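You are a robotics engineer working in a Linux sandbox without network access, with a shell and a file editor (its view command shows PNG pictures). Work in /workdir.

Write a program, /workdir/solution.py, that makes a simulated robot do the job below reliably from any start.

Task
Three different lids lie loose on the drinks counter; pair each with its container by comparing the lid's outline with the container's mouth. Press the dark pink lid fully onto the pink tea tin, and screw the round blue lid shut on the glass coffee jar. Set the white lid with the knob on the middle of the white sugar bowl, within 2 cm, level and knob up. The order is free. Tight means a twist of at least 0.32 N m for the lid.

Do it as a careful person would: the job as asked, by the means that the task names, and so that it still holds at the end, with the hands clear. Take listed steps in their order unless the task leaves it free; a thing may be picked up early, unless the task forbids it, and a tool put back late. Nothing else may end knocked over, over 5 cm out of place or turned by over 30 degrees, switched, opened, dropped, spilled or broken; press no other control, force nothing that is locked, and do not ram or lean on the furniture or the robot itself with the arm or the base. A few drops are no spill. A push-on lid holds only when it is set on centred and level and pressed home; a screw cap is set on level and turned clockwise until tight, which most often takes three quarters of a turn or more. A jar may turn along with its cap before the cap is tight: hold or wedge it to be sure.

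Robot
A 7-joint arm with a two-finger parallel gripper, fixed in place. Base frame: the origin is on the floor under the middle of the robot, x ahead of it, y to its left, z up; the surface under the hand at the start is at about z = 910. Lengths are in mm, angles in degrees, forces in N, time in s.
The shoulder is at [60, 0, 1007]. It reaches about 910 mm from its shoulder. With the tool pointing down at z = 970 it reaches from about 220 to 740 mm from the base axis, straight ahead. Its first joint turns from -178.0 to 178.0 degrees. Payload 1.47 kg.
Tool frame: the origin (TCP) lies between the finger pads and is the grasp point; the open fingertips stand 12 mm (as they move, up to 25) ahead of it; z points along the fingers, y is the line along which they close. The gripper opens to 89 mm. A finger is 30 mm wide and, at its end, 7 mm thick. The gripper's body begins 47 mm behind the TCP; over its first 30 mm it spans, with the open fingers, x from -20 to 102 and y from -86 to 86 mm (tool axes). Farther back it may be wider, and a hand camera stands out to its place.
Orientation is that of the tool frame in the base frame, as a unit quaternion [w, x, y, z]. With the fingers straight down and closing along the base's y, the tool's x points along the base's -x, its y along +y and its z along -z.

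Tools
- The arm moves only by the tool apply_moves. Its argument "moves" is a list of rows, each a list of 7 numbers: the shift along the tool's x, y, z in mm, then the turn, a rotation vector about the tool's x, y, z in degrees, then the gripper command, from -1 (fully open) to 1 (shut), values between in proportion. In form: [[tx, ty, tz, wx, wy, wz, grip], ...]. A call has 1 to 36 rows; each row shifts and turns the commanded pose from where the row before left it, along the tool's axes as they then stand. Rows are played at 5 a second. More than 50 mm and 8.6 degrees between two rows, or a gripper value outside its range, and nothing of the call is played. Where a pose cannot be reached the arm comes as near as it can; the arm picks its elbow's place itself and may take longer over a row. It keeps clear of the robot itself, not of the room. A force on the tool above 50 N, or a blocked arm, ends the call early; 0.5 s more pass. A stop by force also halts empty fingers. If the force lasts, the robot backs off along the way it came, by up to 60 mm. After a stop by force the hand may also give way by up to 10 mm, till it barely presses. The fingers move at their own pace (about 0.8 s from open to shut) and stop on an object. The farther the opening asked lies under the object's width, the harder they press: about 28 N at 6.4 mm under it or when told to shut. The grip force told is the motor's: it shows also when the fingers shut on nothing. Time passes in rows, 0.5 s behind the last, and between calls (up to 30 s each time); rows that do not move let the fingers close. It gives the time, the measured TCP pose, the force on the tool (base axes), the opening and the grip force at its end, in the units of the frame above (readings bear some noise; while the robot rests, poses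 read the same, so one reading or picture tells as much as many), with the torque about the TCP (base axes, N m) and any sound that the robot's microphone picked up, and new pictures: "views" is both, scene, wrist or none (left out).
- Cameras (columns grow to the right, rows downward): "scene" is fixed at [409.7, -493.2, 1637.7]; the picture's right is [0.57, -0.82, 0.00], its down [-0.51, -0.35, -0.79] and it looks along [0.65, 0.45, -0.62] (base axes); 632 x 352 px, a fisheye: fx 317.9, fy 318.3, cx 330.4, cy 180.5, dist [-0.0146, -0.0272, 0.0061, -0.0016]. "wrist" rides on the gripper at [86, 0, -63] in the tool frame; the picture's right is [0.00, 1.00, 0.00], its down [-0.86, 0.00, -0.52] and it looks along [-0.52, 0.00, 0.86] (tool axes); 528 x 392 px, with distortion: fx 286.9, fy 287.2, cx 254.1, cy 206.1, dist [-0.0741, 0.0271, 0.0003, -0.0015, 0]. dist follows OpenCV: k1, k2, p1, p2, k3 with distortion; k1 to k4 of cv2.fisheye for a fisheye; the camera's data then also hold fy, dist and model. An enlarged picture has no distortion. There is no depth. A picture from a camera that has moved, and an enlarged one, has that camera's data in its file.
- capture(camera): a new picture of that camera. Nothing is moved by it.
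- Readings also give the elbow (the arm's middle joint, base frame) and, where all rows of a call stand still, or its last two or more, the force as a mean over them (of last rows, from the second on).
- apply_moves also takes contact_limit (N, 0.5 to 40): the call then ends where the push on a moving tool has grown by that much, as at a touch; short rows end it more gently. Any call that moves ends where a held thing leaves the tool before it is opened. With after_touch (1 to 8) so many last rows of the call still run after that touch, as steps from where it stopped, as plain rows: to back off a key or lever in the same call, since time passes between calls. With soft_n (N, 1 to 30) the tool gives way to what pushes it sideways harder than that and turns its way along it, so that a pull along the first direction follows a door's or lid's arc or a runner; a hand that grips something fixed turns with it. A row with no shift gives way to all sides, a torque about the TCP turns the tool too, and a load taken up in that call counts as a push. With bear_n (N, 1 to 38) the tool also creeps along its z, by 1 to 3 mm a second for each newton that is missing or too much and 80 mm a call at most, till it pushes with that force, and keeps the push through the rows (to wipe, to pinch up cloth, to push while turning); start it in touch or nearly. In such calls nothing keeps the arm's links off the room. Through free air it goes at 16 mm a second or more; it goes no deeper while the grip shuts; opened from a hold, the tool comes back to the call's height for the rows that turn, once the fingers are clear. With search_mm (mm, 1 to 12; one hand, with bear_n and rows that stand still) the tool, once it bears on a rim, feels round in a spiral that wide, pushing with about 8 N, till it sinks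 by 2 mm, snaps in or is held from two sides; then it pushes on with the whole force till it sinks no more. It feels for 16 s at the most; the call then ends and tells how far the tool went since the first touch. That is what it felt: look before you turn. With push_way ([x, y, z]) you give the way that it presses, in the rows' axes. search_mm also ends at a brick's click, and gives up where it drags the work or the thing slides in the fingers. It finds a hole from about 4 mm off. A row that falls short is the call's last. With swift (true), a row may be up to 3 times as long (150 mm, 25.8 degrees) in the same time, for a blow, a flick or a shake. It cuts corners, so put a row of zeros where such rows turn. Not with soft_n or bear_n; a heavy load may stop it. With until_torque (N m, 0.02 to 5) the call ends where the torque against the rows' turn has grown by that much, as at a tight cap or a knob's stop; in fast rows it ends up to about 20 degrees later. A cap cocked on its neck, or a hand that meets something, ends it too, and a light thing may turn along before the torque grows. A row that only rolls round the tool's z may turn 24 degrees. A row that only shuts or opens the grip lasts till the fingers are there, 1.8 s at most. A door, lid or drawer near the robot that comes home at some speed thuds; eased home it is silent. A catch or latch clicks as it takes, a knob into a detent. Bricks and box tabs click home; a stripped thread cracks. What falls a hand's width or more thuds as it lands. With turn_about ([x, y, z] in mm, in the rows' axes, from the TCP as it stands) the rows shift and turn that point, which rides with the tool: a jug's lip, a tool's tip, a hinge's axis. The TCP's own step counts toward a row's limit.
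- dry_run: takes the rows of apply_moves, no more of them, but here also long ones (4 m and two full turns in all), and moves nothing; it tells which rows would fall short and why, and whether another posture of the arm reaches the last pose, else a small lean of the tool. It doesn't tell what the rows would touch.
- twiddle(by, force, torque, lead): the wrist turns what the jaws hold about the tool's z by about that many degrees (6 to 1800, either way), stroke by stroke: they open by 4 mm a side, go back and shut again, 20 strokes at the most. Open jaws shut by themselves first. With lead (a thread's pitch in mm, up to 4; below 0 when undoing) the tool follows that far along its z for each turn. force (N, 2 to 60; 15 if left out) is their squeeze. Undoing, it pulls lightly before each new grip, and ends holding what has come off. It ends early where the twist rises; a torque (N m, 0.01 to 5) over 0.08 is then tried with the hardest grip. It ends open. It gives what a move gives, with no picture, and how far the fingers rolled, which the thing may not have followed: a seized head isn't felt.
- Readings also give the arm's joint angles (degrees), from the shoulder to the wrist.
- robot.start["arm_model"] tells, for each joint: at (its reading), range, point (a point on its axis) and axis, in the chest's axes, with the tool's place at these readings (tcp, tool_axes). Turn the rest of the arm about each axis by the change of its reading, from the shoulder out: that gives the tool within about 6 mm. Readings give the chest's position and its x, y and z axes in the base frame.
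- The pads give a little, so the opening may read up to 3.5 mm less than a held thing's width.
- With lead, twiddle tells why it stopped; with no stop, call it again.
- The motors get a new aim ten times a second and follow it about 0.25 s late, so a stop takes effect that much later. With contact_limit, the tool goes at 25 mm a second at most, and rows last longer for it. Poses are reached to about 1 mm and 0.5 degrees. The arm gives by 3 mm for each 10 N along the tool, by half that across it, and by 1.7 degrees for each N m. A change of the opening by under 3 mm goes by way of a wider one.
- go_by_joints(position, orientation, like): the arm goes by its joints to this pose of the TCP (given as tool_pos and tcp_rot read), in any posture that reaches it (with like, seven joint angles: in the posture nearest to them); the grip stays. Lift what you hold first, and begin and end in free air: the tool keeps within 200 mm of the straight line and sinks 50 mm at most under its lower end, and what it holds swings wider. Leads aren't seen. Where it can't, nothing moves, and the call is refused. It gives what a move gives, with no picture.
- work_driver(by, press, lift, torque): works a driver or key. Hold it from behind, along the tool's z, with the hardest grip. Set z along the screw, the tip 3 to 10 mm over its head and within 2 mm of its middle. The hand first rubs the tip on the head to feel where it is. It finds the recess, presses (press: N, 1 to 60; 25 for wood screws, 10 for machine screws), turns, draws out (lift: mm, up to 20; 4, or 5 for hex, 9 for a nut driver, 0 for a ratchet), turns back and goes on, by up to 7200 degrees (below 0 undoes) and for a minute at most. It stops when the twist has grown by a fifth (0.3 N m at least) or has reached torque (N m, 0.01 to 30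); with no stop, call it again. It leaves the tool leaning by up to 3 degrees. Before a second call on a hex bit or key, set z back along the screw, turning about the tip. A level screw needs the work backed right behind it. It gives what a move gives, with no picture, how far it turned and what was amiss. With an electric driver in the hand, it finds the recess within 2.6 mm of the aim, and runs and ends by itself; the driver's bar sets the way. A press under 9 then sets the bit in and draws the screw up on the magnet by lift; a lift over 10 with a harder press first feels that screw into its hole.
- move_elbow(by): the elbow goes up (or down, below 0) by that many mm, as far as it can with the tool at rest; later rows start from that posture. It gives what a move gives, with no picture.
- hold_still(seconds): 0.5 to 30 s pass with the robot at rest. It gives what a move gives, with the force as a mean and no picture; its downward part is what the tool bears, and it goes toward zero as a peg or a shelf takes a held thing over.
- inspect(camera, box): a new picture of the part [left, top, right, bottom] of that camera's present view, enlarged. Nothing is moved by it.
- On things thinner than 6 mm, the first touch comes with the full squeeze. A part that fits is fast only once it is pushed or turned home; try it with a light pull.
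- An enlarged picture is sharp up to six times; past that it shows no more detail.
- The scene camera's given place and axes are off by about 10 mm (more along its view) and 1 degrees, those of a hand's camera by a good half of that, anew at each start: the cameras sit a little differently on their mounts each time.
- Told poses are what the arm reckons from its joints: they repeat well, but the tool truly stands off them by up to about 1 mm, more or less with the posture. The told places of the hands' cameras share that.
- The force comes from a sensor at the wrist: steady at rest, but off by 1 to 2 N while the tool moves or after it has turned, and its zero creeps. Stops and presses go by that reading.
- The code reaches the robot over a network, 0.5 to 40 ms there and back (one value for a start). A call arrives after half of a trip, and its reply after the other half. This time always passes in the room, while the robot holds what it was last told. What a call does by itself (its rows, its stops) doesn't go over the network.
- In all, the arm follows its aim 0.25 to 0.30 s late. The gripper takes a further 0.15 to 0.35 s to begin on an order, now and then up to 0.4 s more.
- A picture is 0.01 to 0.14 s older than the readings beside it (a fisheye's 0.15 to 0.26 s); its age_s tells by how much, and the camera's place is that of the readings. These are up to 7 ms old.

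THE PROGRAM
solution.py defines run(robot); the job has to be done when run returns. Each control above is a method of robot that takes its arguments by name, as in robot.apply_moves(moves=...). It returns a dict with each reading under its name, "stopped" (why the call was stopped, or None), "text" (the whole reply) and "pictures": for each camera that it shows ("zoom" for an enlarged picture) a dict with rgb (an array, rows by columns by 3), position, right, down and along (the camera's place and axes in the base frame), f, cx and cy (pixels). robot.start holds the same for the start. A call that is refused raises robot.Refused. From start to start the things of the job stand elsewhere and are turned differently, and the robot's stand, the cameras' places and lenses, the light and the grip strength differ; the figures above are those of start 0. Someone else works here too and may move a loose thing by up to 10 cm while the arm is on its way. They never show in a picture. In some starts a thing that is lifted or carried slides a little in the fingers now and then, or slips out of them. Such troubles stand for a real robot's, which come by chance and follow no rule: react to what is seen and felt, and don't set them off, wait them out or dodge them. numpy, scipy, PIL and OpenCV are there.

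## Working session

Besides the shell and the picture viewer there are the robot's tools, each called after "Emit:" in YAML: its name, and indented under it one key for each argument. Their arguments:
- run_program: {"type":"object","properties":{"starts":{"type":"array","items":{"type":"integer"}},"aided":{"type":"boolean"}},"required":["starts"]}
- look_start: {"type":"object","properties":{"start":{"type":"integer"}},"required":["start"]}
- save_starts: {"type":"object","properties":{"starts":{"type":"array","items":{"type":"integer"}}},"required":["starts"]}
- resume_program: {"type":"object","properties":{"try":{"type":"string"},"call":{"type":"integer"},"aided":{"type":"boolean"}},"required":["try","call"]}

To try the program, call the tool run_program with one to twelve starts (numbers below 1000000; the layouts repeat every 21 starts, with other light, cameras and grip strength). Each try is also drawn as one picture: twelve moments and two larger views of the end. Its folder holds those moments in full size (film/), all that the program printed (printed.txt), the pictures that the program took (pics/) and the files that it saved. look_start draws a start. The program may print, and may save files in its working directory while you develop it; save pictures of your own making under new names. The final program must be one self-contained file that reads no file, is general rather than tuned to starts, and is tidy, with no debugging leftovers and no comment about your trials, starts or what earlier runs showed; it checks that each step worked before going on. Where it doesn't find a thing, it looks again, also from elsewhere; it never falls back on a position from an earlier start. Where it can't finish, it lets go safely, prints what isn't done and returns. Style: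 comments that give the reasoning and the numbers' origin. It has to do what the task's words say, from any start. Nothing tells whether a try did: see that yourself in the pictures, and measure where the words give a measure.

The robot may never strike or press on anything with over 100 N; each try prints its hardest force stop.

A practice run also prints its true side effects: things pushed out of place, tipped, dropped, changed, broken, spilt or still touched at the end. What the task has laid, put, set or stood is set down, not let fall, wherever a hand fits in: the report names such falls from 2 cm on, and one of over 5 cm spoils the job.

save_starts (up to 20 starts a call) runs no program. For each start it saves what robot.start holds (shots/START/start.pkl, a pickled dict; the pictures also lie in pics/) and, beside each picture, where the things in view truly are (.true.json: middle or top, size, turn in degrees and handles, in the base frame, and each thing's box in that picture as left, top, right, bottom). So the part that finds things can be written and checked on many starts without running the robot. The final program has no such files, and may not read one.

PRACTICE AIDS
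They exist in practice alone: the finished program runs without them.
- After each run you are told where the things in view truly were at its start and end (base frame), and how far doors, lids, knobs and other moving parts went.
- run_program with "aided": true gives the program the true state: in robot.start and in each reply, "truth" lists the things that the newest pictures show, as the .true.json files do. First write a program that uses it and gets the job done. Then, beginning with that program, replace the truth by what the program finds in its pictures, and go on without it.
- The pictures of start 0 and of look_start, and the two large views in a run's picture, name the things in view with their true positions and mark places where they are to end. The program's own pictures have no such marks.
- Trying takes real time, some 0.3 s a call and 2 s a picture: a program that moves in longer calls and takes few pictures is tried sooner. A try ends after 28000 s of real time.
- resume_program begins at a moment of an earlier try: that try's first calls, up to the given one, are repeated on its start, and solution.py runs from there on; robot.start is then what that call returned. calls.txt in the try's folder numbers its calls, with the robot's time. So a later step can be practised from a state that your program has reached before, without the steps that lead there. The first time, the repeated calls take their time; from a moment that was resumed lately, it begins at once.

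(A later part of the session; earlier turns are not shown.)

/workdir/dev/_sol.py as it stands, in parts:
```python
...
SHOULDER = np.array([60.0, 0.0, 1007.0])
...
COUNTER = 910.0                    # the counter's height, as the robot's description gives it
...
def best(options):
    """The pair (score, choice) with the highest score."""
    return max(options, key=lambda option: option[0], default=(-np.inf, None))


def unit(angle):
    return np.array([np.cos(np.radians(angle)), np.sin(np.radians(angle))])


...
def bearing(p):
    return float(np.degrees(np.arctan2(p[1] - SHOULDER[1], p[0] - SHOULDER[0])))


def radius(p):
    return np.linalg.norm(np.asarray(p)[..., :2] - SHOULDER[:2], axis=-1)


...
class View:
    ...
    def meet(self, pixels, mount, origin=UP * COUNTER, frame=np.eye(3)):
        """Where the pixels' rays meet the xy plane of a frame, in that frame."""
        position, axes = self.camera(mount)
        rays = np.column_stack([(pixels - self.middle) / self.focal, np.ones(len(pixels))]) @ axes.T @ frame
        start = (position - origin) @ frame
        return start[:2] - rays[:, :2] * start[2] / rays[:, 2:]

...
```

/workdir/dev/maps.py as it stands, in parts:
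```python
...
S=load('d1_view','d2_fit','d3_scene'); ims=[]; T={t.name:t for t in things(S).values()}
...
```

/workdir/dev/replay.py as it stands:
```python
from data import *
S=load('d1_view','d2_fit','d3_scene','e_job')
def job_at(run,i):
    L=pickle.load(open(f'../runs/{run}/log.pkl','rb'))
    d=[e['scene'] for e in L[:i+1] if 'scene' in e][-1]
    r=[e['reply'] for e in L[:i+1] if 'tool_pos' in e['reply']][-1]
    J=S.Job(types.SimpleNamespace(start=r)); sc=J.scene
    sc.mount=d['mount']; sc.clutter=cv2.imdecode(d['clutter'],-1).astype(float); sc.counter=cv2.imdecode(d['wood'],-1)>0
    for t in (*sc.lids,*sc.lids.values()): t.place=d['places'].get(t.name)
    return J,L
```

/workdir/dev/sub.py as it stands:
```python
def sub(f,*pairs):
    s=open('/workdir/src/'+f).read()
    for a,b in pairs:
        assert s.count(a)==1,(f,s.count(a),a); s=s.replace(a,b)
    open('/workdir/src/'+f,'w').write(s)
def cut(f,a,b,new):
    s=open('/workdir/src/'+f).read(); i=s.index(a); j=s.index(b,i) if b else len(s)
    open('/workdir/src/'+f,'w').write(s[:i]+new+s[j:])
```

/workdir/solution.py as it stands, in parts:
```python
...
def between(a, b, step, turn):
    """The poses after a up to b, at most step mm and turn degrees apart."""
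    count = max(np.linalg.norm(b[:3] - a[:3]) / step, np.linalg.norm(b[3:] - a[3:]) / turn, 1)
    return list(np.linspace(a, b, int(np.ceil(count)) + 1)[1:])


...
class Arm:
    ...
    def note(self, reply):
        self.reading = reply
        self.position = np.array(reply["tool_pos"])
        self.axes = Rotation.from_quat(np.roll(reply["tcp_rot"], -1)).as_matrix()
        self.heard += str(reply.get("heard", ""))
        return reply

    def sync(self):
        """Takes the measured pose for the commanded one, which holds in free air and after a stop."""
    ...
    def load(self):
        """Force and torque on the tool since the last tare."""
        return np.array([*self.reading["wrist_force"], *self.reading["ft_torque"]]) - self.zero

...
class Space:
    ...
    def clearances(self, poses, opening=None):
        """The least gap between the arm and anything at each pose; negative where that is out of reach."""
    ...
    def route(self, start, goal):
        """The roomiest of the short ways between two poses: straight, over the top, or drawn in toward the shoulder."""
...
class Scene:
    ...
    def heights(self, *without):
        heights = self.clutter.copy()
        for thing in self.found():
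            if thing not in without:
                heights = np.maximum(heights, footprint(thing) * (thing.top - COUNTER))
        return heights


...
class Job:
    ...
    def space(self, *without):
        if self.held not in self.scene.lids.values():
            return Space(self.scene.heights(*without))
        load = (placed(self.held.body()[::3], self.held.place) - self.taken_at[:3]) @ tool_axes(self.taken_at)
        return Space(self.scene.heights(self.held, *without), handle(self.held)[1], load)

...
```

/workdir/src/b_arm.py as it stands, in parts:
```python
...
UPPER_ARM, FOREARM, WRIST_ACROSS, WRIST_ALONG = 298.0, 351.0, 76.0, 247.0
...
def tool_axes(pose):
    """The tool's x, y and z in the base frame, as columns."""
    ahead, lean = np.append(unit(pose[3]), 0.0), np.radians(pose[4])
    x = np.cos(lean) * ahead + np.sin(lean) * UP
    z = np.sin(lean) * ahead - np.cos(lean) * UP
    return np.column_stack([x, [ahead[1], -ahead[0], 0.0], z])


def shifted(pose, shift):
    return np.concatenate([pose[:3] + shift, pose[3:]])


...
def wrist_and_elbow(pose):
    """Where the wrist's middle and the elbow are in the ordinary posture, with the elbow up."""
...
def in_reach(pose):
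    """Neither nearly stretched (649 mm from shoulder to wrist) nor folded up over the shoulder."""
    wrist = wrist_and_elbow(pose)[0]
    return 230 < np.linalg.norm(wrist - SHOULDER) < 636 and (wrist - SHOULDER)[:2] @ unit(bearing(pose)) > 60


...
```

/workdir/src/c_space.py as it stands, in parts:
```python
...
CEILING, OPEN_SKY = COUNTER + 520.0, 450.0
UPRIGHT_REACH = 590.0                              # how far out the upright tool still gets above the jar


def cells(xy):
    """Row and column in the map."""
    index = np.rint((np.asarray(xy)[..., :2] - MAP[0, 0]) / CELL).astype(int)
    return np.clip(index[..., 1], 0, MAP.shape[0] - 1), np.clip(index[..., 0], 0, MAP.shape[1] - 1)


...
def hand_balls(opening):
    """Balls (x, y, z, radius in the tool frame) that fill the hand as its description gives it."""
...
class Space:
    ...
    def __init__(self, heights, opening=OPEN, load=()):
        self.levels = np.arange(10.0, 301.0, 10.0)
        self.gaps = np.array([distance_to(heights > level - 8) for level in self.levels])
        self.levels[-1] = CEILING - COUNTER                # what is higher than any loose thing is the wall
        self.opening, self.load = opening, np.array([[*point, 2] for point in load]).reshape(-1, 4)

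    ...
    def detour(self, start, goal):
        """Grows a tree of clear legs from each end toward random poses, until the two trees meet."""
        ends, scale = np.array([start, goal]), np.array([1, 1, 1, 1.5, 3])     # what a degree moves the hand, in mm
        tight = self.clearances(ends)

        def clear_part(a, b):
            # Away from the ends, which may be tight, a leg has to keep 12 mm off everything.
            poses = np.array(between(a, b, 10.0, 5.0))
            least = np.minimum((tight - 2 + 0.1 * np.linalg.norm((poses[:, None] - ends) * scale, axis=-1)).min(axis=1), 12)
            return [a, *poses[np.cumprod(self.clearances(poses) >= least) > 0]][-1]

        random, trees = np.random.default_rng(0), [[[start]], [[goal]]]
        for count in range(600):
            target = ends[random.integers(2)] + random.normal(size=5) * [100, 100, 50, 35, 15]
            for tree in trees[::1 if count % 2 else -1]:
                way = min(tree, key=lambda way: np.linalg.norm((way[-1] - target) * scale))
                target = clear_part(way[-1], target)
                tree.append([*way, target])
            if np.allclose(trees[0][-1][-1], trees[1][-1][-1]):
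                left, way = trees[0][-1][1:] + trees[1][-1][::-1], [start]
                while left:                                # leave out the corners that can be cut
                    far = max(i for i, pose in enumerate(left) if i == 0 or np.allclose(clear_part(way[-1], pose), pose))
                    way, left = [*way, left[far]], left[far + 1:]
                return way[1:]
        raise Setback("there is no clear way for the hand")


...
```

```bash
cd /workdir; cat dev/show.py; head -c 2500 runs/040_start2007/printed.txt; echo; python3 dev/show.py 040_start2007 215 290 'sugar bowl lid' 'sugar bowl' | cut -c1-260
```

```text
import pickle,sys,numpy as np
L=pickle.load(open(f'/workdir/runs/{sys.argv[1]}/log.pkl','rb'))
a,b=int(sys.argv[2]),int(sys.argv[3]); names=sys.argv[4:]
for i,e in list(enumerate(L))[a:b]:
    r=e['reply']; kw={k:v for k,v in e['kw'].items() if k!='moves'}
    o=f"{i} {'/'.join(e['stack'][-3:])} {len(e['kw'].get('moves',[])) or e['call']} {kw or ''}"
    if 'tool_pos' in r: o+=f" t{r['time']} {r['tool_pos']} F{r['wrist_force']} T{r['ft_torque']} o{r['opening']} g{r['grip_force']} {r.get('heard','')} {(r['stopped'] or '').split(';')[0]}"
    for n in names:
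        t=e['truth'].get(n)
        if t: o+=f" | {t['centre']} y{t['yaw']} t{t['tilt']}"
    print(o.replace(', ',',').replace('.0,',',').replace('.0]',']'))
Setback: the sugar bowl is not where it was
@31; sink pink lid 1.8; press 2.0 9/0 snap; sink blue lid 3.9; screw 3.2 ; screw 2.0 ; screw 0.8 15 23 26 37 43; sink white lid 7.1; F6 cop[-23.  10.]; sink white lid 6.6; F6 cop[-22.  17.]; sink white lid 6.8; F6 cop[-2. -2.]; sink white lid 6.6; F6 cop[-16.   8.]; sink white lid 6.5; F6 cop[-25.  -6.]; sink white lid 6.8; F7 cop[-14.  18.]; sink white lid 6.7; F6 cop[-15.   8.]; sink white lid 6.6; F7 cop[-23.  17.]; sink white lid 6.4; F7 cop[-24.   3.]; sink white lid 6.4; F6 cop[ 8. 22.]; Setback: the white lid does not find the mouth
@282; examine white lid 1.00 tilt 0 foot 0.0; Setback: stopped in row 1: the held thing left the tool; the commanded pose is now the measured one
@324; examine white lid 1.00 tilt 0 foot 0.0; sink white lid 0.7; cpu 93
























































































































































































































































































































































































































































































































































































































































































































































































































































































































































































































































































































































































































































































































































































































































































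



































































































































































































































































215 take/settle/move 2  t346.9 [637.3,92.6,991.4] F[-0.1,-0.2,0.2] T[0.02,-0.01,0.02] o88.3 g0.0   | [645,93,928] y-39.0 t0 | [746,-64,942] y-111.0 t0
216 set_on/take/move 9 {'contact_limit': 5.0} t349.3 [643,93.4,956.5] F[0.1,0.2,0.2] T[-0.02,0.01,0] o88.3 g0.0   | [645,93,928] y-39.0 t0 | [746,-64,942] y-111.0 t0
217 set_on/take/tare hold_still {'seconds': 0.5} t350.3 [643,93.4,956.8] F[0.1,0.2,0.1] T[-0.03,0,0] o88.3 g0.0   | [645,93,928] y-39.0 t0 | [746,-64,942] y-111.0 t0
218 set_on/take/grip 2  t352.3 [643,93.4,956.8] F[0.1,0.2,0] T[0.01,-0.02,0.01] o19.2 g27.8   | [645,94,928] y-39.0 t0 | [746,-64,942] y-111.0 t0
219 close/set_on/move 2  t353.2 [643,93.2,981.6] F[0.3,0.3,-0.9] T[-0.04,0.03,0] o19.2 g28.1   | [645,94,953] y-39.0 t0 | [746,-64,942] y-111.0 t0
220 set_on/travel/move 8  t355.6 [746.4,-63.5,1043.1] F[0.2,-0.3,-0.5] T[0.05,0.04,0.01] o19.2 g27.7   | [748,-62,1014] y-23.0 t0 | [755,-75,942] y-115.0 t0
221 set_on/in_hand/look capture {'camera': 'wrist'} | [748,-62,1014] y-23.0 t0 | [755,-75,942] y-115.0 t0
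222 sink/settle/move 2  t356.7 [743.7,-65.1,1026.3] F[0.3,0.2,-0.6] T[-0.01,0.04,0] o19.2 g28.4   | [746,-64,998] y-23.0 t0 | [755,-75,942] y-115.0 t0
223 sink/settle/move 2  t357.7 [743.6,-65.2,1027.8] F[0,0.2,-0.5] T[-0.02,0.01,-0.02] o19.2 g28.0   | [746,-64,999] y-23.0 t1 | [755,-75,942] y-115.0 t0
224 set_on/sink/tare hold_still {'seconds': 0.5} t358.7 [743.7,-65.2,1027.6] F[0.1,-0.1,-0.4] T[0.02,0.02,-0.01] o19.2 g28.4   | [746,-64,999] y-23.0 t1 | [755,-75,942] y-115.0 t0
225 sink/lower/move 13 {'contact_limit': 3.0} t360.2 [743.9,-65.3,1022.4] F[-0.1,0.1,0] T[-0.01,0.03,-0.01] o19.2 g27.4  stopped in row 5: the force on the tool changed by as much as was asked | [746,-64,993] y-23.0 t1 | [755,-75,942] y-115.0 t0
226 set_on/sink/nudge 2 {'turn_about': [-15,0,25]} t361.2 [744,-65.1,1022.1] F[-0.1,0.1,5.3] T[0.08,0.15,0] o19.2 g27.9   | [746,-64,993] y-23.0 t0 | [755,-75,943] y-115.0 t0
227 ease/comply/nudge 2 {'turn_about': [-15,0,25]} t362.1 [744.1,-65.1,1022.1] F[0.8,0.1,1.7] T[0.04,0.05,0] o19.2 g27.8   | [746,-64,993] y-23.0 t0 | [755,-75,943] y-115.0 t0
228 sink/settle/move 2  t363.1 [743.7,-64.9,1025.5] F[0.4,0.1,-0.9] T[-0.02,0.04,0] o19.2 g27.9   | [745,-64,997] y-23.0 t1 | [755,-75,942] y-115.0 t0
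229 sink/settle/move 2  t364.1 [744.5,-65.8,1027.4] F[-0.1,0.2,-0.8] T[-0.02,-0.03,0] o19.2 g27.7   | [746,-65,998] y-23.0 t1 | [755,-75,942] y-115.0 t0
230 set_on/sink/tare hold_still {'seconds': 0.5} t365.1 [744.5,-65.8,1027.5] F[0,0.1,-0.8] T[-0.01,0,0.01] o19.2 g28.2   | [746,-65,999] y-23.0 t1 | [755,-75,942] y-115.0 t0
231 sink/lower/move 13 {'contact_limit': 3.0} t366.8 [745.1,-65.6,1021.9] F[0,-0.2,0.5] T[0.05,0.02,0] o19.2 g27.7  stopped in row 6: the force on the tool changed by as much as was asked | [747,-65,993] y-23.0 t0 | [755,-75,942] y-115.0 t0
232 set_on/sink/nudge 2 {'turn_about': [-15,0,25]} t367.8 [744.8,-65.5,1021.9] F[0.1,-0.4,5.7] T[0.1,0.14,0] o19.2 g28.1   | [747,-65,993] y-23.0 t0 | [755,-75,943] y-115.0 t0
233 ease/comply/nudge 2 {'turn_about': [-15,0,25]} t368.8 [745.2,-66.2,1022] F[-0.2,0.3,1.8] T[0,0.05,-0.01] o19.2 g28.1   | [747,-65,993] y-23.0 t0 | [755,-75,942] y-115.0 t0
234 sink/settle/move 2  t369.8 [744.6,-66.4,1025.5] F[0.2,-0.1,-0.7] T[0.01,0.03,-0.01] o19.2 g28.3   | [746,-65,996] y-23.0 t0 | [755,-75,942] y-115.0 t0
235 sink/settle/move 2  t370.7 [745.6,-65.8,1027.6] F[0.2,0,-1] T[0,0.03,0] o19.2 g28.1   | [747,-65,999] y-23.0 t1 | [755,-75,942] y-115.0 t0
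236 set_on/sink/tare hold_still {'seconds': 0.5} t371.7 [745.5,-65.8,1027.5] F[0.2,-0.2,-0.8] T[0.03,0.03,0.01] o19.2 g28.4   | [747,-65,999] y-23.0 t1 | [755,-75,942] y-115.0 t0
237 sink/lower/move 13 {'contact_limit': 3.0} t373.5 [745.7,-65.8,1022.1] F[-0.5,0.1,0.5] T[-0.03,-0.03,-0.01] o19.2 g27.3  stopped in row 6: the force on the tool changed by as much as was asked | [747,-65,993] y-23.0 t0 | [755,-75,942] y-115.0 t0
238 set_on/sink/nudge 2 {'turn_about': [-15,0,25]} t374.5 [745.4,-65.6,1022] F[0.3,0.3,5.6] T[0.02,0.04,-0.02] o19.2 g27.7   | [747,-65,993] y-23.0 t0 | [754,-75,943] y-115.0 t0
239 ease/comply/nudge 2 {'turn_about': [-15,0,25]} t375.4 [745.6,-65.7,1022] F[0.3,0.3,2.3] T[-0.01,-0.08,-0.04] o19.2 g28.5   | [747,-65,993] y-23.0 t0 | [755,-75,943] y-115.0 t0
240 ease/comply/nudge 2 {'turn_about': [-15,0,25]} t376.4 [745.4,-65.6,1022.2] F[-0.3,0.4,-0.5] T[-0.05,-0.05,-0.03] o19.2 g27.8   | [747,-65,993] y-23.0 t0 | [755,-75,942] y-115.0 t0
241 sink/settle/move 2  t377.4 [745.3,-65.4,1027.3] F[-0.1,0,-0.4] T[0,-0.02,-0.01] o19.2 g27.9   | [747,-65,998] y-23.0 t0 | [755,-75,942] y-115.0 t0
242 set_on/sink/tare hold_still {'seconds': 0.5} t378.4 [745.3,-65.4,1027.5] F[0,0,-0.5] T[0,0.01,-0.01] o19.2 g27.7   | [747,-65,999] y-23.0 t0 | [755,-75,942] y-115.0 t0
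243 sink/lower/move 13 {'contact_limit': 3.0} t380.1 [744.9,-65,1021.9] F[0.1,-0.1,0.7] T[0.03,0.06,0.01] o19.2 g27.7  stopped in row 6: the force on the tool changed by as much as was asked | [747,-64,993] y-23.0 t0 | [755,-75,942] y-115.0 t0
244 set_on/sink/nudge 2 {'turn_about': [-15,0,25]} t381.1 [744.7,-65,1021.8] F[-0.1,0.1,5.9] T[0.05,0.11,0.01] o19.2 g28.3   | [747,-64,993] y-23.0 t0 | [755,-75,943] y-115.0 t0
245 ease/comply/nudge 2 {'turn_about': [-15,0,25]} t382.1 [744.8,-65,1021.8] F[0.9,-0.3,2.2] T[0.08,0.04,-0.01] o19.2 g28.0   | [747,-64,993] y-23.0 t0 | [755,-75,943] y-115.0 t0
246 sink/settle/move 2  t383.1 [745.8,-66.7,1025.5] F[-0.2,-0.1,-0.5] T[0.01,-0.02,-0.01] o19.2 g28.5   | [748,-66,997] y-23.0 t0 | [755,-75,942] y-115.0 t0
247 sink/settle/move 2  t384.1 [746.1,-66.1,1028.4] F[-0.2,0.1,-0.5] T[-0.03,-0.03,-0.01] o19.2 g27.2   | [748,-65,999] y-23.0 t1 | [755,-75,942] y-115.0 t0
248 set_on/sink/tare hold_still {'seconds': 0.5} t385.1 [746,-66.2,1028.4] F[-0.1,-0.1,-0.6] T[0,0,0] o19.2 g27.9   | [748,-65,999] y-23.0 t1 | [755,-75,942] y-115.0 t0
249 sink/lower/move 13 {'contact_limit': 3.0} t386.9 [746,-66.2,1021.8] F[0.3,0.2,0.3] T[-0.02,0.04,0] o19.2 g27.6  stopped in row 6: the force on the tool changed by as much as was asked | [748,-65,993] y-23.0 t0 | [755,-75,942] y-115.0 t0
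250 set_on/sink/nudge 2 {'turn_about': [-15,0,25]} t387.8 [745.9,-66.2,1021.7] F[-0.6,0.5,5.9] T[-0.04,0.16,-0.01] o19.2 g27.8   | [748,-65,993] y-23.0 t0 | [755,-75,942] y-115.0 t0
251 ease/comply/nudge 2 {'turn_about': [-15,0,25]} t388.8 [746,-66.3,1021.7] F[0.4,0.4,2.1] T[-0.04,0.01,-0.01] o19.2 g27.3   | [748,-65,993] y-23.0 t0 | [755,-75,942] y-115.0 t0
252 sink/settle/move 2  t389.8 [746.5,-65.4,1025.8] F[0.1,0,-0.9] T[0.01,0,0] o19.2 g28.0   | [748,-65,997] y-23.0 t1 | [755,-75,942] y-115.0 t0
253 sink/settle/move 2  t390.8 [746.7,-65.4,1027.4] F[0.2,0.2,-0.7] T[-0.02,0.02,-0.01] o19.2 g27.8   | [748,-65,999] y-23.0 t1 | [755,-75,942] y-115.0 t0
254 set_on/sink/tare hold_still {'seconds': 0.5} t391.8 [746.6,-65.4,1027.6] F[0.1,0.2,-0.7] T[-0.01,0,-0.01] o19.2 g27.9   | [748,-65,999] y-23.0 t1 | [755,-75,942] y-115.0 t0
255 sink/lower/move 13 {'contact_limit': 3.0} t393.5 [746.5,-65.6,1022.1] F[-0.2,-0.3,0.5] T[0.01,-0.01,0] o19.2 g27.8  stopped in row 6: the force on the tool changed by as much as was asked | [748,-65,993] y-23.0 t0 | [755,-75,942] y-115.0 t0
256 set_on/sink/nudge 2 {'turn_about': [-15,0,25]} t394.5 [746.2,-65.7,1021.9] F[-0.1,0,5.8] T[0.11,0.09,0.02] o19.2 g27.7   | [748,-65,993] y-23.0 t0 | [755,-75,943] y-115.0 t0
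257 ease/comply/nudge 2 {'turn_about': [-15,0,25]} t395.4 [746.5,-66,1022] F[-0.7,-0.2,2.2] T[0.07,-0.01,0.03] o19.2 g27.8   | [748,-65,993] y-23.0 t1 | [755,-75,943] y-115.0 t0
258 sink/settle/move 2  t396.4 [747.1,-66.8,1025.7] F[-0.1,0,-0.4] T[0,-0.01,0] o19.2 g27.9   | [749,-66,997] y-23.0 t0 | [755,-75,942] y-115.0 t0
259 sink/settle/move 2  t397.4 [746.9,-67,1027.9] F[-0.2,-0.1,-0.2] T[0.01,-0.02,0] o19.2 g28.0   | [749,-66,999] y-23.0 t0 | [755,-75,942] y-115.0 t0
260 set_on/sink/tare hold_still {'seconds': 0.5} t398.4 [746.9,-67,1028] F[0.1,-0.2,-0.4] T[0.03,0.01,0.01] o19.2 g28.2   | [749,-66,999] y-23.0 t0 | [755,-75,942] y-115.0 t0
261 sink/lower/move 13 {'contact_limit': 3.0} t399.8 [747.1,-66.8,1022] F[0.2,-0.1,0] T[-0.01,0.02,0] o19.2 g28.0  stopped in row 5: the force on the tool changed by as much as was asked | [749,-66,993] y-23.0 t0 | [755,-75,942] y-115.0 t0
262 set_on/sink/nudge 2 {'turn_about': [-15,0,25]} t400.8 [747.1,-66.9,1021.9] F[-0.9,0.1,5.8] T[0.08,0.1,0.02] o19.2 g27.9   | [749,-66,993] y-23.0 t0 | [755,-75,942] y-115.0 t0
263 ease/comply/nudge 2 {'turn_about': [-15,0,25]} t402.0 [746.8,-66.8,1021.8] F[0.7,-0.2,2] T[0.02,-0.04,0] o19.2 g28.1   | [749,-66,993] y-23.0 t0 | [755,-75,942] y-115.0 t0
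264 sink/settle/move 2  t403.0 [747.2,-66.9,1026.3] F[0.1,0,-0.8] T[0,0.02,0] o19.2 g27.9   | [749,-66,997] y-23.0 t1 | [755,-75,942] y-115.0 t0
265 sink/settle/move 2  t403.9 [748.9,-67,1027] F[0,0,-0.8] T[-0.01,-0.01,0] o19.2 g27.6   | [751,-66,998] y-23.0 t0 | [755,-75,942] y-115.0 t0
266 set_on/sink/tare hold_still {'seconds': 0.5} t405.0 [748.9,-67,1027.2] F[0.1,0.1,-0.7] T[-0.03,0.02,0] o19.2 g28.8   | [751,-66,998] y-23.0 t0 | [755,-75,942] y-115.0 t0
267 sink/lower/move 13 {'contact_limit': 3.0} t406.6 [748.4,-66.7,1021.9] F[0.1,-0.2,0.4] T[0.04,0.05,0.02] o19.2 g28.3  stopped in row 6: the force on the tool changed by as much as was asked | [750,-66,993] y-23.0 t0 | [755,-75,942] y-115.0 t0
268 set_on/sink/nudge 2 {'turn_about': [-15,0,25]} t407.6 [748.3,-66.7,1021.9] F[0.1,-0.1,5.9] T[0.08,0.17,0] o19.2 g27.8   | [750,-66,993] y-23.0 t0 | [755,-75,943] y-115.0 t0
269 ease/comply/nudge 2 {'turn_about': [-15,0,25]} t408.6 [748.5,-67,1021.8] F[0.5,-0.3,1.9] T[0,0.02,0] o19.2 g28.0   | [750,-66,993] y-23.0 t0 | [755,-75,942] y-115.0 t0
270 sink/settle/move 2  t409.6 [748.3,-68.2,1025.3] F[0,-0.1,-0.7] T[0.02,0.01,0] o19.2 g28.1   | [750,-67,997] y-23.0 t1 | [755,-75,942] y-115.0 t0
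271 sink/settle/move 2  t410.5 [749.1,-67.2,1028.3] F[-0.1,-0.1,-0.9] T[0.01,-0.01,0] o19.2 g28.4   | [751,-66,999] y-23.0 t1 | [755,-75,942] y-115.0 t0
272 set_on/sink/tare hold_still {'seconds': 0.5} t411.6 [749.1,-67.3,1028.1] F[-0.1,-0.1,-0.7] T[0.01,-0.02,0] o19.2 g28.0   | [751,-66,999] y-23.0 t1 | [755,-75,942] y-115.0 t0
273 sink/lower/move 13 {'contact_limit': 3.0} t413.4 [748.5,-66.5,1021.7] F[-0.2,0.1,0.5] T[0.02,0.02,0] o19.2 g27.3  stopped in row 6: the force on the tool changed by as much as was asked | [750,-66,993] y-23.0 t0 | [755,-75,942] y-115.0 t0
274 set_on/sink/nudge 2 {'turn_about': [-15,0,25]} t414.3 [748.4,-66.5,1021.7] F[-0.1,0.2,6] T[0.03,0.14,-0.01] o19.2 g27.8   | [750,-66,993] y-23.0 t0 | [755,-75,943] y-115.0 t0
275 ease/comply/nudge 2 {'turn_about': [-15,0,25]} t415.3 [748.6,-66.6,1021.7] F[0.1,-0.2,2.3] T[0.08,-0.01,0.01] o19.2 g28.0   | [751,-66,993] y-23.0 t0 | [755,-75,942] y-115.0 t0
276 ease/comply/nudge 2 {'turn_about': [-15,0,25]} t416.4 [749.3,-67.5,1022.7] F[0.5,-0.2,0.2] T[0.01,0.1,0] o19.2 g28.2   | [751,-66,994] y-23.0 t0 | [755,-75,942] y-115.0 t0
277 sink/settle/move 2  t417.4 [749,-67.3,1027.2] F[0.1,0,-0.4] T[0.01,0.03,0] o19.2 g27.6   | [751,-67,998] y-23.0 t0 | [755,-75,942] y-115.0 t0
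278 set_on/sink/tare hold_still {'seconds': 0.5} t418.4 [748.9,-67.2,1027.1] F[0.1,-0.1,-0.6] T[0.01,0.02,0] o19.2 g28.0   | [751,-67,998] y-23.0 t0 | [755,-75,942] y-115.0 t0
279 sink/lower/move 13 {'contact_limit': 3.0} t420.1 [749.1,-67.7,1021.7] F[-0.1,-0.1,0.6] T[-0.02,0.02,0] o19.2 g28.2  stopped in row 6: the force on the tool changed by as much as was asked | [751,-67,993] y-23.0 t0 | [755,-75,942] y-115.0 t0
280 set_on/sink/nudge 2 {'turn_about': [-15,0,25]} t421.1 [748.9,-67.4,1021.8] F[-1.1,-0.4,5.5] T[0.14,-0.03,0.02] o19.2 g27.5   | [751,-66,993] y-23.0 t0 | [755,-75,943] y-115.0 t0
281 ease/comply/nudge 2 {'turn_about': [-15,0,25]} t422.1 [748.1,-67.8,1021.7] F[0.4,0.2,2] T[0.08,-0.05,0] o19.2 g28.1   | [750,-67,993] y-23.0 t0 | [755,-75,942] y-115.0 t0
282 run/let_go/tare hold_still {'seconds': 0.5} t423.1 [748.1,-67.9,1021.7] F[0.7,0.6,2.6] T[0.08,-0.03,0] o19.2 g28.1   | [750,-67,993] y-23.0 t0 | [755,-75,942] y-115.0 t0
283 run/let_go/move 4  t424.4 [748.6,-67.8,1040.1] F[-0.3,0,-0.2] T[-0.01,-0.02,0] o19.2 g28.5   | [750,-67,1011] y-23.0 t1 | [755,-75,942] y-115.0 t0
284 let_go/travel/move 12  t427.7 [643.3,93.7,976] F[-0.2,0,-0.4] T[0,-0.02,-0.01] o19.2 g27.7   | [645,94,947] y-38.0 t1 | [755,-75,942] y-115.0 t0
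285 let_go/lower/move 19 {'contact_limit': 3.0} t430.8 [643.6,93.8,957.3] F[-0.2,0.2,0.9] T[-0.02,-0.06,0] o19.2 g27.9  stopped in row 13: the force on the tool changed by as much as was asked | [645,94,929] y-38.0 t1 | [755,-75,942] y-115.0 t0
286 let_go/release/grip 2  t432.6 [643.5,93.8,957] F[-0.1,0.2,0] T[-0.02,0,0] o88.8 g0.0   | [645,94,928] y-38.0 t0 | [755,-75,942] y-115.0 t0
287 let_go/release/move 5  t434.2 [635.9,91.7,1001.5] F[0.1,0.2,-0.1] T[-0.03,0.02,-0.01] o88.8 g0.1   | [645,94,928] y-38.0 t0 | [755,-75,942] y-115.0 t0
288 survey/travel/move 7  t436.4 [434.6,61.1,1149.8] F[-0.2,-0.2,0] T[0.03,-0.02,-0.01] o88.8 g0.2   | [645,94,928] y-38.0 t0 | [755,-75,942] y-115.0 t0
289 look_from/swing/move 11  t439.2 [399.8,60.4,1373.9] F[0,0,0] T[0,-0.01,0.02] o88.8 g0.0   | [645,94,928] y-38.0 t0 | [755,-75,942] y-115.0 t0
```

```bash
cd /workdir; ls dev; cat dev/maps.py; cat dev/sub.py; cat dev/ps.sh; cat > dev/rt.py <<'E'
import sys,pickle,numpy as np,cv2
sys.path.insert(0,'/workdir')
import solution as S
L=pickle.load(open('/workdir/runs/040_start2007/log.pkl','rb'))
sc=[e['scene'] for e in L[:220] if 'scene' in e][-1]
class R: start=L[0]['reply']
job=S.Job(R)
s=job.scene
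s.clutter=cv2.imdecode(sc['clutter'],-1).astype(float)
for t in (*s.lids,*s.lids.values()): t.place=sc['places'].get(t.name); print(t.name,t.place.round(0))
def pose(i):
    job.arm.note(L[i]['reply']); job.arm.sync(); return job.arm.pose.copy()
job.held=s.lids[s.bowl]; job.taken_at=pose(218)
a,b=pose(219),pose(220); print(a,b)
sp=job.space()
print(sp.clearances([a]+S.between(a,b,15,8)).round(0))
print(np.round(sp.route(a,b)))
cv2.imwrite('m.png',cv2.resize(np.uint8(np.clip(s.heights(),0,255))[130:290,220:380],None,fx=4,fy=4,interpolation=0))
E
cd dev; python3 rt.py
```

```text
_sol.py
a.txt
b.txt
balls.py
base.py
build.sh
cab.py
cal.py
cast.py
cast2.py
data.py
e1.py
e2.py
e3.py
e4.py
e5.py
e6.py
e7.py
e8.py
e9.py
end.py
fing.py
gmounts.pkl
h1.py
h2.py
h3.py
h4.py
jt.py
lay.py
layouts.pkl
lg.py
m.png
m1.py
m2.py
maps.py
mont.py
mounts.pkl
moved.py
ov.py
pic.py
plansim.py
plantest.py
pr.sh
prof.py
ps.sh
ref.py
replay.py
reref.py
resurvey.py
s0.png
s1.png
s2.png
show.py
sub.py
t1.py
t2.py
t_cal.py
t_carve.py
t_held.py
t_jar.py
t_jar2.py
t_jug.py
t_jug2.py
t_refine.py
t_rim.py
t_rings.py
t_rings2.py
t_scene.py
t_search.py
w0.png
w1.png
w2.png
from data import *; import sys
S=load('d1_view','d2_fit','d3_scene'); ims=[]; T={t.name:t for t in things(S).values()}
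allv=sys.argv[1]=='all'
for r in [p.split('/')[-1] for a in sys.argv[2:] for p in sorted(glob.glob('../runs/'+a+'*'))]:
    L=pickle.load(open(f'../runs/{r}/log.pkl','rb')); E=[(i,e) for i,e in enumerate(L) if 'scene' in e]
    for i,e in E if allv else E[:1]:
        d=e['scene']; H=cv2.imdecode(d['clutter'],-1).astype(float); wood=cv2.imdecode(d['wood'],-1)>0
        for n,p in d['places'].items(): T[n].place=p; H=np.maximum(H,S.footprint(T[n])*(T[n].top-910))
        im=cv2.applyColorMap(np.uint8(np.clip(H*.85,0,255)),cv2.COLORMAP_TURBO); im[H==0]=0; im[wood&(H==0)]=(90,120,150)
        for n,k in e['truth'].items():
            if 'size' in k and 'door' not in n: y,x=S.cells(k['centre']); cv2.circle(im,(int(x),int(y)),2,(255,255,255),-1)
            if n=='water jug' and i==E[0][0]: print(r,k)
        b=S.bearing(S.MAP[wood][S.radius(S.MAP[wood]).argmin()]); A=cv2.getRotationMatrix2D((192,210),b+90,1.6); A[:,2]+=[170-192,300-210]
        im=cv2.warpAffine(im,A,(400,250),flags=0); cv2.putText(im,f'{r[9:]} {i}',(3,243),0,.5,(255,255,255)); ims.append(im)
sheet(ims,4)
def sub(f,*pairs):
    s=open('/workdir/src/'+f).read()
    for a,b in pairs:
        assert s.count(a)==1,(f,s.count(a),a); s=s.replace(a,b)
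    open('/workdir/src/'+f,'w').write(s)
def cut(f,a,b,new):
    s=open('/workdir/src/'+f).read(); i=s.index(a); j=s.index(b,i) if b else len(s)
    open('/workdir/src/'+f,'w').write(s[:i]+new+s[j:])
#!/bin/bash
cd /workdir/dev; export OMP_NUM_THREADS=1; (timeout 570 python3 plansim.py "list($1)[0::2]" $2 > a.txt 2>&1 & timeout 570 python3 plansim.py "list($1)[1::2]" $2 > b.txt 2>&1; wait); cat a.txt b.txt | cut -c1-330
sugar bowl [746. -63. 942.   0.   0.   0.]
tea tin [ 548. -246.  966.   74.    0.    0.]
coffee jar [ 519. -342.  992.    0.    0.    0.]
white lid [646.  94. 928.   0.   0.   0.]
pink lid [ 547. -246. 1017.   73.    0.    0.]
blue lid [ 519. -342. 1064.    0.    0.    0.]
[643.          93.2        981.6          9.34570216  10.03187096] [ 746.4         -63.5        1043.1          24.70163343    9.88326536]
[  46.   48.   47.   51.   48.   34.   23.    9.   -2.   -1.    4.    8.
   13.   17. -100.]
[[ 746.  -64. 1043.   25.   10.]]
```

```bash
cd /workdir/dev; cat moved.py; cat > brush.py <<'E'
import sys,glob,pickle,numpy as np
for r in [p for a in sys.argv[1:] for p in sorted(glob.glob('../runs/'+a+'*'))]:
    try: L=pickle.load(open(r+'/log.pkl','rb'))
    except Exception: continue
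    for i in range(1,len(L)):
        for n,t in L[i]['truth'].items():
            p=L[i-1]['truth'].get(n)
            if not p or 'centre' not in t or n in('pink','blue','sugar bowl lid'): continue
            d=np.linalg.norm(np.subtract(t['centre'],p['centre'])[:2]); st='/'.join(L[i]['stack'][-3:])
            if 2.5<d<55 and 'move_jar' not in '/'.join(L[i]['stack']): print(r[8:],i,n,round(d),st)
E
python3 brush.py 030 035 038 040
```

```text
import pickle,sys,glob,numpy as np
d=glob.glob(f'/workdir/runs/{int(sys.argv[1]):03d}_*')[0]
last={};t=0
for i,(tag,o) in enumerate(pickle.load(open(d+'/log.pkl','rb'))):
    t=o.get('time',t)
    for th in o.get('truth') or []:
        if th['name']==sys.argv[2]: print(i,t,th['centre'],end='; ')
038_start90 28 sugar bowl 50 hover/travel/move
038_start99 28 sugar bowl 4 hover/refine/look
038_start99 29 sugar bowl 9 run/let_go/tare
040_start2007 220 sugar bowl 14 set_on/travel/move
```

```bash
cd /workdir/dev; cat plansim.py; grep -n "in_reach\|clearances" ../src/*.py
```

```text
from replay import *
import sys,time,io,contextlib
R=pickle.load(open('layouts.pkl','rb'))
class FA(S.Arm):
    def put(s,p): s.pose=np.array(p,float); s.position=s.pose[:3].copy(); s.axes=s.aim_axes=S.tool_axes(s.pose); s.reading['opening']=s.w
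    def move(s,*goals,step=40,rest=1,touch=None):
        for g in goals:
            for p in S.between(s.pose,g,20,6.5):
                w=S.wrist_and_elbow(p)[0]
                if np.linalg.norm(w-S.SHOULDER)>642: raise S.Setback('OUT OF REACH '+sys._getframe(1).f_code.co_name)
                s.put(p)
        return False
    def sync(s):
        if not hasattr(s,'pose'): s.w=89; S.Arm0.sync(s)
    def raise_elbow(s): pass
    def tare(s): pass
    def ease(s): pass
    def comply(s,*a): s.heard='snap'
    def load(s): return np.array([0,0,-5,0,0,.5])
    def grip(s,o): s.opening=o; s.w=s.reading['opening']=o or s.expect; return s.w
S.Arm0=S.Arm; S.Arm=FA
class FJ(S.Job):
    def __init__(s,robot):
        super().__init__(robot); sc=s.scene; d=robot.d; robot.job=s
        sc.clutter=cv2.imdecode(d['clutter'],-1).astype(float); sc.counter=S.convex(cv2.imdecode(d['wood'],-1)>0); sc.clutter=np.where(S.radius(S.MAP)<480,np.minimum(sc.clutter,163),sc.clutter)
        for t in (*sc.lids,*sc.lids.values()): t.place=robot.places[t.name].copy()
        for t in sc.found(): sc.clutter[S.footprint(t,8)]=0
        sc.refine=lambda t:None; sc.in_hand=lambda c,e:e
    def survey(s): s.travel(S.perch(min(S.bearing(s.arm.pose),78))); s.arm.put(S.perch(s.arm.robot.a+np.random.choice([-45,30])))
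    def examine(s,c): pass
    def let_go(s):
        import traceback; print('<'+'/'.join(f.name for f in traceback.extract_tb(sys.exc_info()[2])[1:])+'>',end=''); super().let_go()
    def take(s,t,p): s.arm.expect=S.handle(t)[1]; super().take(t,p); print(f'[{t.name[:6]} {p[3]-S.bearing(p):.0f}/{p[4]:.0f}]',end='')
    def lower(s,depth,force=3): s.arm.put([*s.arm.pose[:2],s.taken_at[2] if s.held else s.arm.pose[2]-11.3,*s.arm.pose[3:]]); return s.arm.pose[2]
    def sink(s,c,pose,home): s.arm.move(pose); s.arm.put([*pose[:2],home,*pose[3:]])
S.Job=FJ
def scene(seed):
    n=seed%21; r=R[n]; P={k:v.copy() for k,v in r['scene']['places'].items()}; g=np.random.default_rng(seed)
    if seed>=2100:
        T={t.name:t for t in things(S).values()}; free=S.distance_to(cv2.imdecode(r['scene']['clutter'],-1)>0); inside=S.distance_to(~S.convex(cv2.imdecode(r['scene']['wood'],-1)>0))
        k='sugar bowl' if seed<4200 else g.choice(list(P)); p0=P[k][:2].copy()
        for _ in range(500):
            P[k][:2]=p0+g.uniform(55,100)*S.unit(g.uniform(0,360))
            if all(np.linalg.norm(P[k][:2]-P[b][:2])>S.outer_radius(T[k])+S.outer_radius(T[b])+10 for b in P if b!=k) and min(free[S.cells(P[k])],inside[S.cells(P[k])])>S.outer_radius(T[k])+8: break
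        else: P[k][:2]=p0
    elif seed>=21:
        T={t.name:t for t in things(S).values()}; free=S.distance_to(cv2.imdecode(r['scene']['clutter'],-1)>0)
        box={'tea tin':(-25,265,50,370),'coffee jar':(-10,335,185,505),'sugar bowl':(-160,140,230,540),'white lid':(-190,0,375,560)}
        while True:
            for k,b in box.items(): P[k][:2]=r['o']+r['A'].T@[g.uniform(*b[:2]),g.uniform(*b[2:])]
            P['tea tin'][3]=g.uniform(0,90)
            if all(np.linalg.norm(P[a][:2]-P[b][:2])>S.outer_radius(T[a])+S.outer_radius(T[b])+(10 if 'pink' in a+b else 26) for a,b in S.combinations(P,2)) and all(free[S.cells(P[k])]>S.outer_radius(T[k])+20 for k in box) and S.radius(P['coffee jar'])<815 and S.radius(P['tea tin'])<770: break
    return types.SimpleNamespace(start=dict(r['reply']),d=r['scene'],places=P,a=r['a'],Refused=KeyError,say=lambda t:None,log=[],tag=lambda *a:None)
if __name__=='__main__':
  S.ATTEMPTS=4
  for seed in eval(sys.argv[1]):
    np.random.seed(seed); rb=scene(seed); t=time.time(); f=io.StringIO()
    with contextlib.redirect_stdout(f): S.run(rb)
    o=f.getvalue()
    if 'Setback' in o or len(sys.argv)>2: print(seed,f'{time.time()-t:.0f}s',o.replace('\n','; ').replace('Setback: ','!').replace('there is no ','no '),flush=True)
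../src/b_arm.py:51:def in_reach(pose):
../src/b_arm.py:116:        """The elbow drifts sideways over many rows, while the clearances count on its being up."""
../src/c_space.py:65:    def clearances(self, poses, opening=None):
../src/c_space.py:77:        return np.where([*map(in_reach, poses)], (np.minimum(gap, roof) - balls[..., 3]).min(axis=1), -100.0)
../src/c_space.py:80:        return float(self.clearances(poses, opening).min()) if all(map(in_reach, poses)) else -100.0
../src/c_space.py:91:            ways.append([start, *filter(in_reach, [a, *drawn, b]), goal])
../src/c_space.py:95:            gaps = self.clearances([start] + [pose for a, b in legs for pose in between(a, b, 15.0, 8.0)])
../src/c_space.py:103:        tight = self.clearances(ends)
../src/c_space.py:109:            return [a, *poses[np.cumprod(self.clearances(poses) >= least) > 0]][-1]
../src/e_job.py:239:        by = max((by for by in range(5, 46, 5) if by <= headroom and in_reach(backed(arm.pose, by - 5))), default=0)
```

```bash
cd /workdir/dev; cat > /tmp/e.py <<'E'
import sys; sys.path.insert(0,'/workdir/dev')
from sub import *
sub('b_arm.py',('''def in_reach(pose):
    """Neither nearly stretched (649 mm from shoulder to wrist) nor folded up over the shoulder."""
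    wrist = wrist_and_elbow(pose)[0]
    return 230 < np.linalg.norm(wrist - SHOULDER) < 636 and (wrist - SHOULDER)[:2] @ unit(bearing(pose)) > 60
''','''def in_reach(pose, spare=13.0):
    """Neither stretched (649 mm from shoulder to wrist) nor folded up over the shoulder, with so many mm to spare."""
    wrist = wrist_and_elbow(pose)[0] - SHOULDER
    span = np.linalg.norm(wrist)
    return min(UPPER_ARM + FOREARM - span, span - 217, wrist[:2] @ unit(bearing(pose)) - 47) > spare
'''))
cut('c_space.py','        self.opening, self.load = opening','        random, trees','''        self.opening, self.load = opening, np.array([[*point, 5] for point in load]).reshape(-1, 4)

    def clearances(self, poses, opening=None):
        """The least gap between the arm and anything at each pose."""
        hand, balls = np.vstack([hand_balls(opening or self.opening), self.load]), []
        for pose in poses:
            middles = np.vstack([pose[:3] + hand[:, :3] @ tool_axes(pose).T, np.linspace(*wrist_and_elbow(pose), 7)])
            balls.append(np.column_stack([middles, np.append(hand[:, 3], np.linspace(48, 66, 7))]))
        balls = np.array(balls)
        row, column = cells(balls)
        over = np.maximum(balls[..., 2] - COUNTER - self.levels[:, None, None], 0)
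        gap = np.hypot(self.gaps[:, row, column], over).min(axis=0)
        gap = np.where(balls[..., 2] - balls[..., 3] < COUNTER - 8, -50, gap)
        roof = np.hypot(np.maximum(CEILING - balls[..., 2], 0), np.maximum(OPEN_SKY - radius(balls), 0))
        return (np.minimum(gap, roof) - balls[..., 3]).min(axis=1)

    def clearance(self, poses, opening=None):
        return float(self.clearances(poses, opening).min()) if all(map(in_reach, poses)) else -np.inf

    def passable(self, ends, margin):
        """A test for the poses on a way: they keep a margin off everything, except near ends that are tighter."""
        tight = self.clearances(ends)

        def test(poses):
            away = np.linalg.norm((np.array(poses)[:, None] - ends) * POSE_SCALE, axis=-1)
            least = np.minimum((tight - 2 + 0.1 * away).min(axis=1), margin)
            return (self.clearances(poses) >= least) & [in_reach(pose, spare=5.0) for pose in poses]
        return test

    def route(self, start, goal):
        """The roomiest short way between two poses: straight, over the top, or drawn in toward the shoulder."""
        ways = [[start, goal]]
        for inward, height in product((1000, 580, 500, 420, 340), (0, 130, 170, 205, 250)):
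            a, b = start.copy(), goal.copy()
            a[2] = max(a[2], COUNTER + height, min(goal[2], COUNTER + 205))
            b[2] = max(b[2], COUNTER + height, min(start[2], COUNTER + 205))
            drawn = [shifted(p, np.append(unit(bearing(p)) * min(inward - radius(p), 0), 0)) for p in (a, b)]
            # Far out, the hand can only rise as it draws in.
            ways.append([start, *filter(in_reach, [a, *drawn, b]), goal])
        options, test = [], self.passable([start, goal], 7.0)
        for way in ways:
            legs = [(a, b) for a, b in zip(way, way[1:]) if not np.allclose(a, b)] or [(start, goal)]
            poses = [pose for a, b in legs for pose in between(a, b, 15.0, 8.0)]
            if test(poses).all():
                toll = 1 + (np.maximum(30 - self.clearances(poses), 0) / 4) ** 2
                options.append((-toll.sum(), [b for _, b in legs]))
        return best(options)[1] or self.detour(start, goal)

    def detour(self, start, goal):
        """Grows a tree of clear legs from each end toward random poses, until the two trees meet."""
        ends, test = [start, goal], self.passable([start, goal], 12.0)

        def clear_part(a, b):
            poses = np.array(between(a, b, 10.0, 5.0))
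            return [a, *poses[np.cumprod(test(poses)) > 0]][-1]

''')
sub('c_space.py',('(way[-1] - target) * scale','(way[-1] - target) * POSE_SCALE'),
 ('''still gets above the jar
''','''still gets above the jar
POSE_SCALE = np.array([1, 1, 1, 1.5, 3])           # about how many mm the hand moves for each mm or degree of a pose
'''))
E
python3 /tmp/e.py; sed -i 's/    def raise_elbow(s): pass/    def raise_elbow(s): pass\n    def untwist(s): pass/; s/sc.refine=lambda t:None/sc.refine=lambda t,r=0:None/; s/>642: raise/>645: raise/' plansim.py; ./build.sh; ./ps.sh "list(range(0,21))+list(range(2100,2130))"
```

```text
1605 solution.py
```

```bash
cd /workdir/dev; ./ps.sh "range(0,2)" v; ./ps.sh "list(range(4200,4260))"
```

```text
0 14s [white  0/0][pink l 97/10][coffee -0/25][blue l 0/0][blue l 0/25]
1 8s [white  -30/0][pink l 34/30][blue l 0/0]
```

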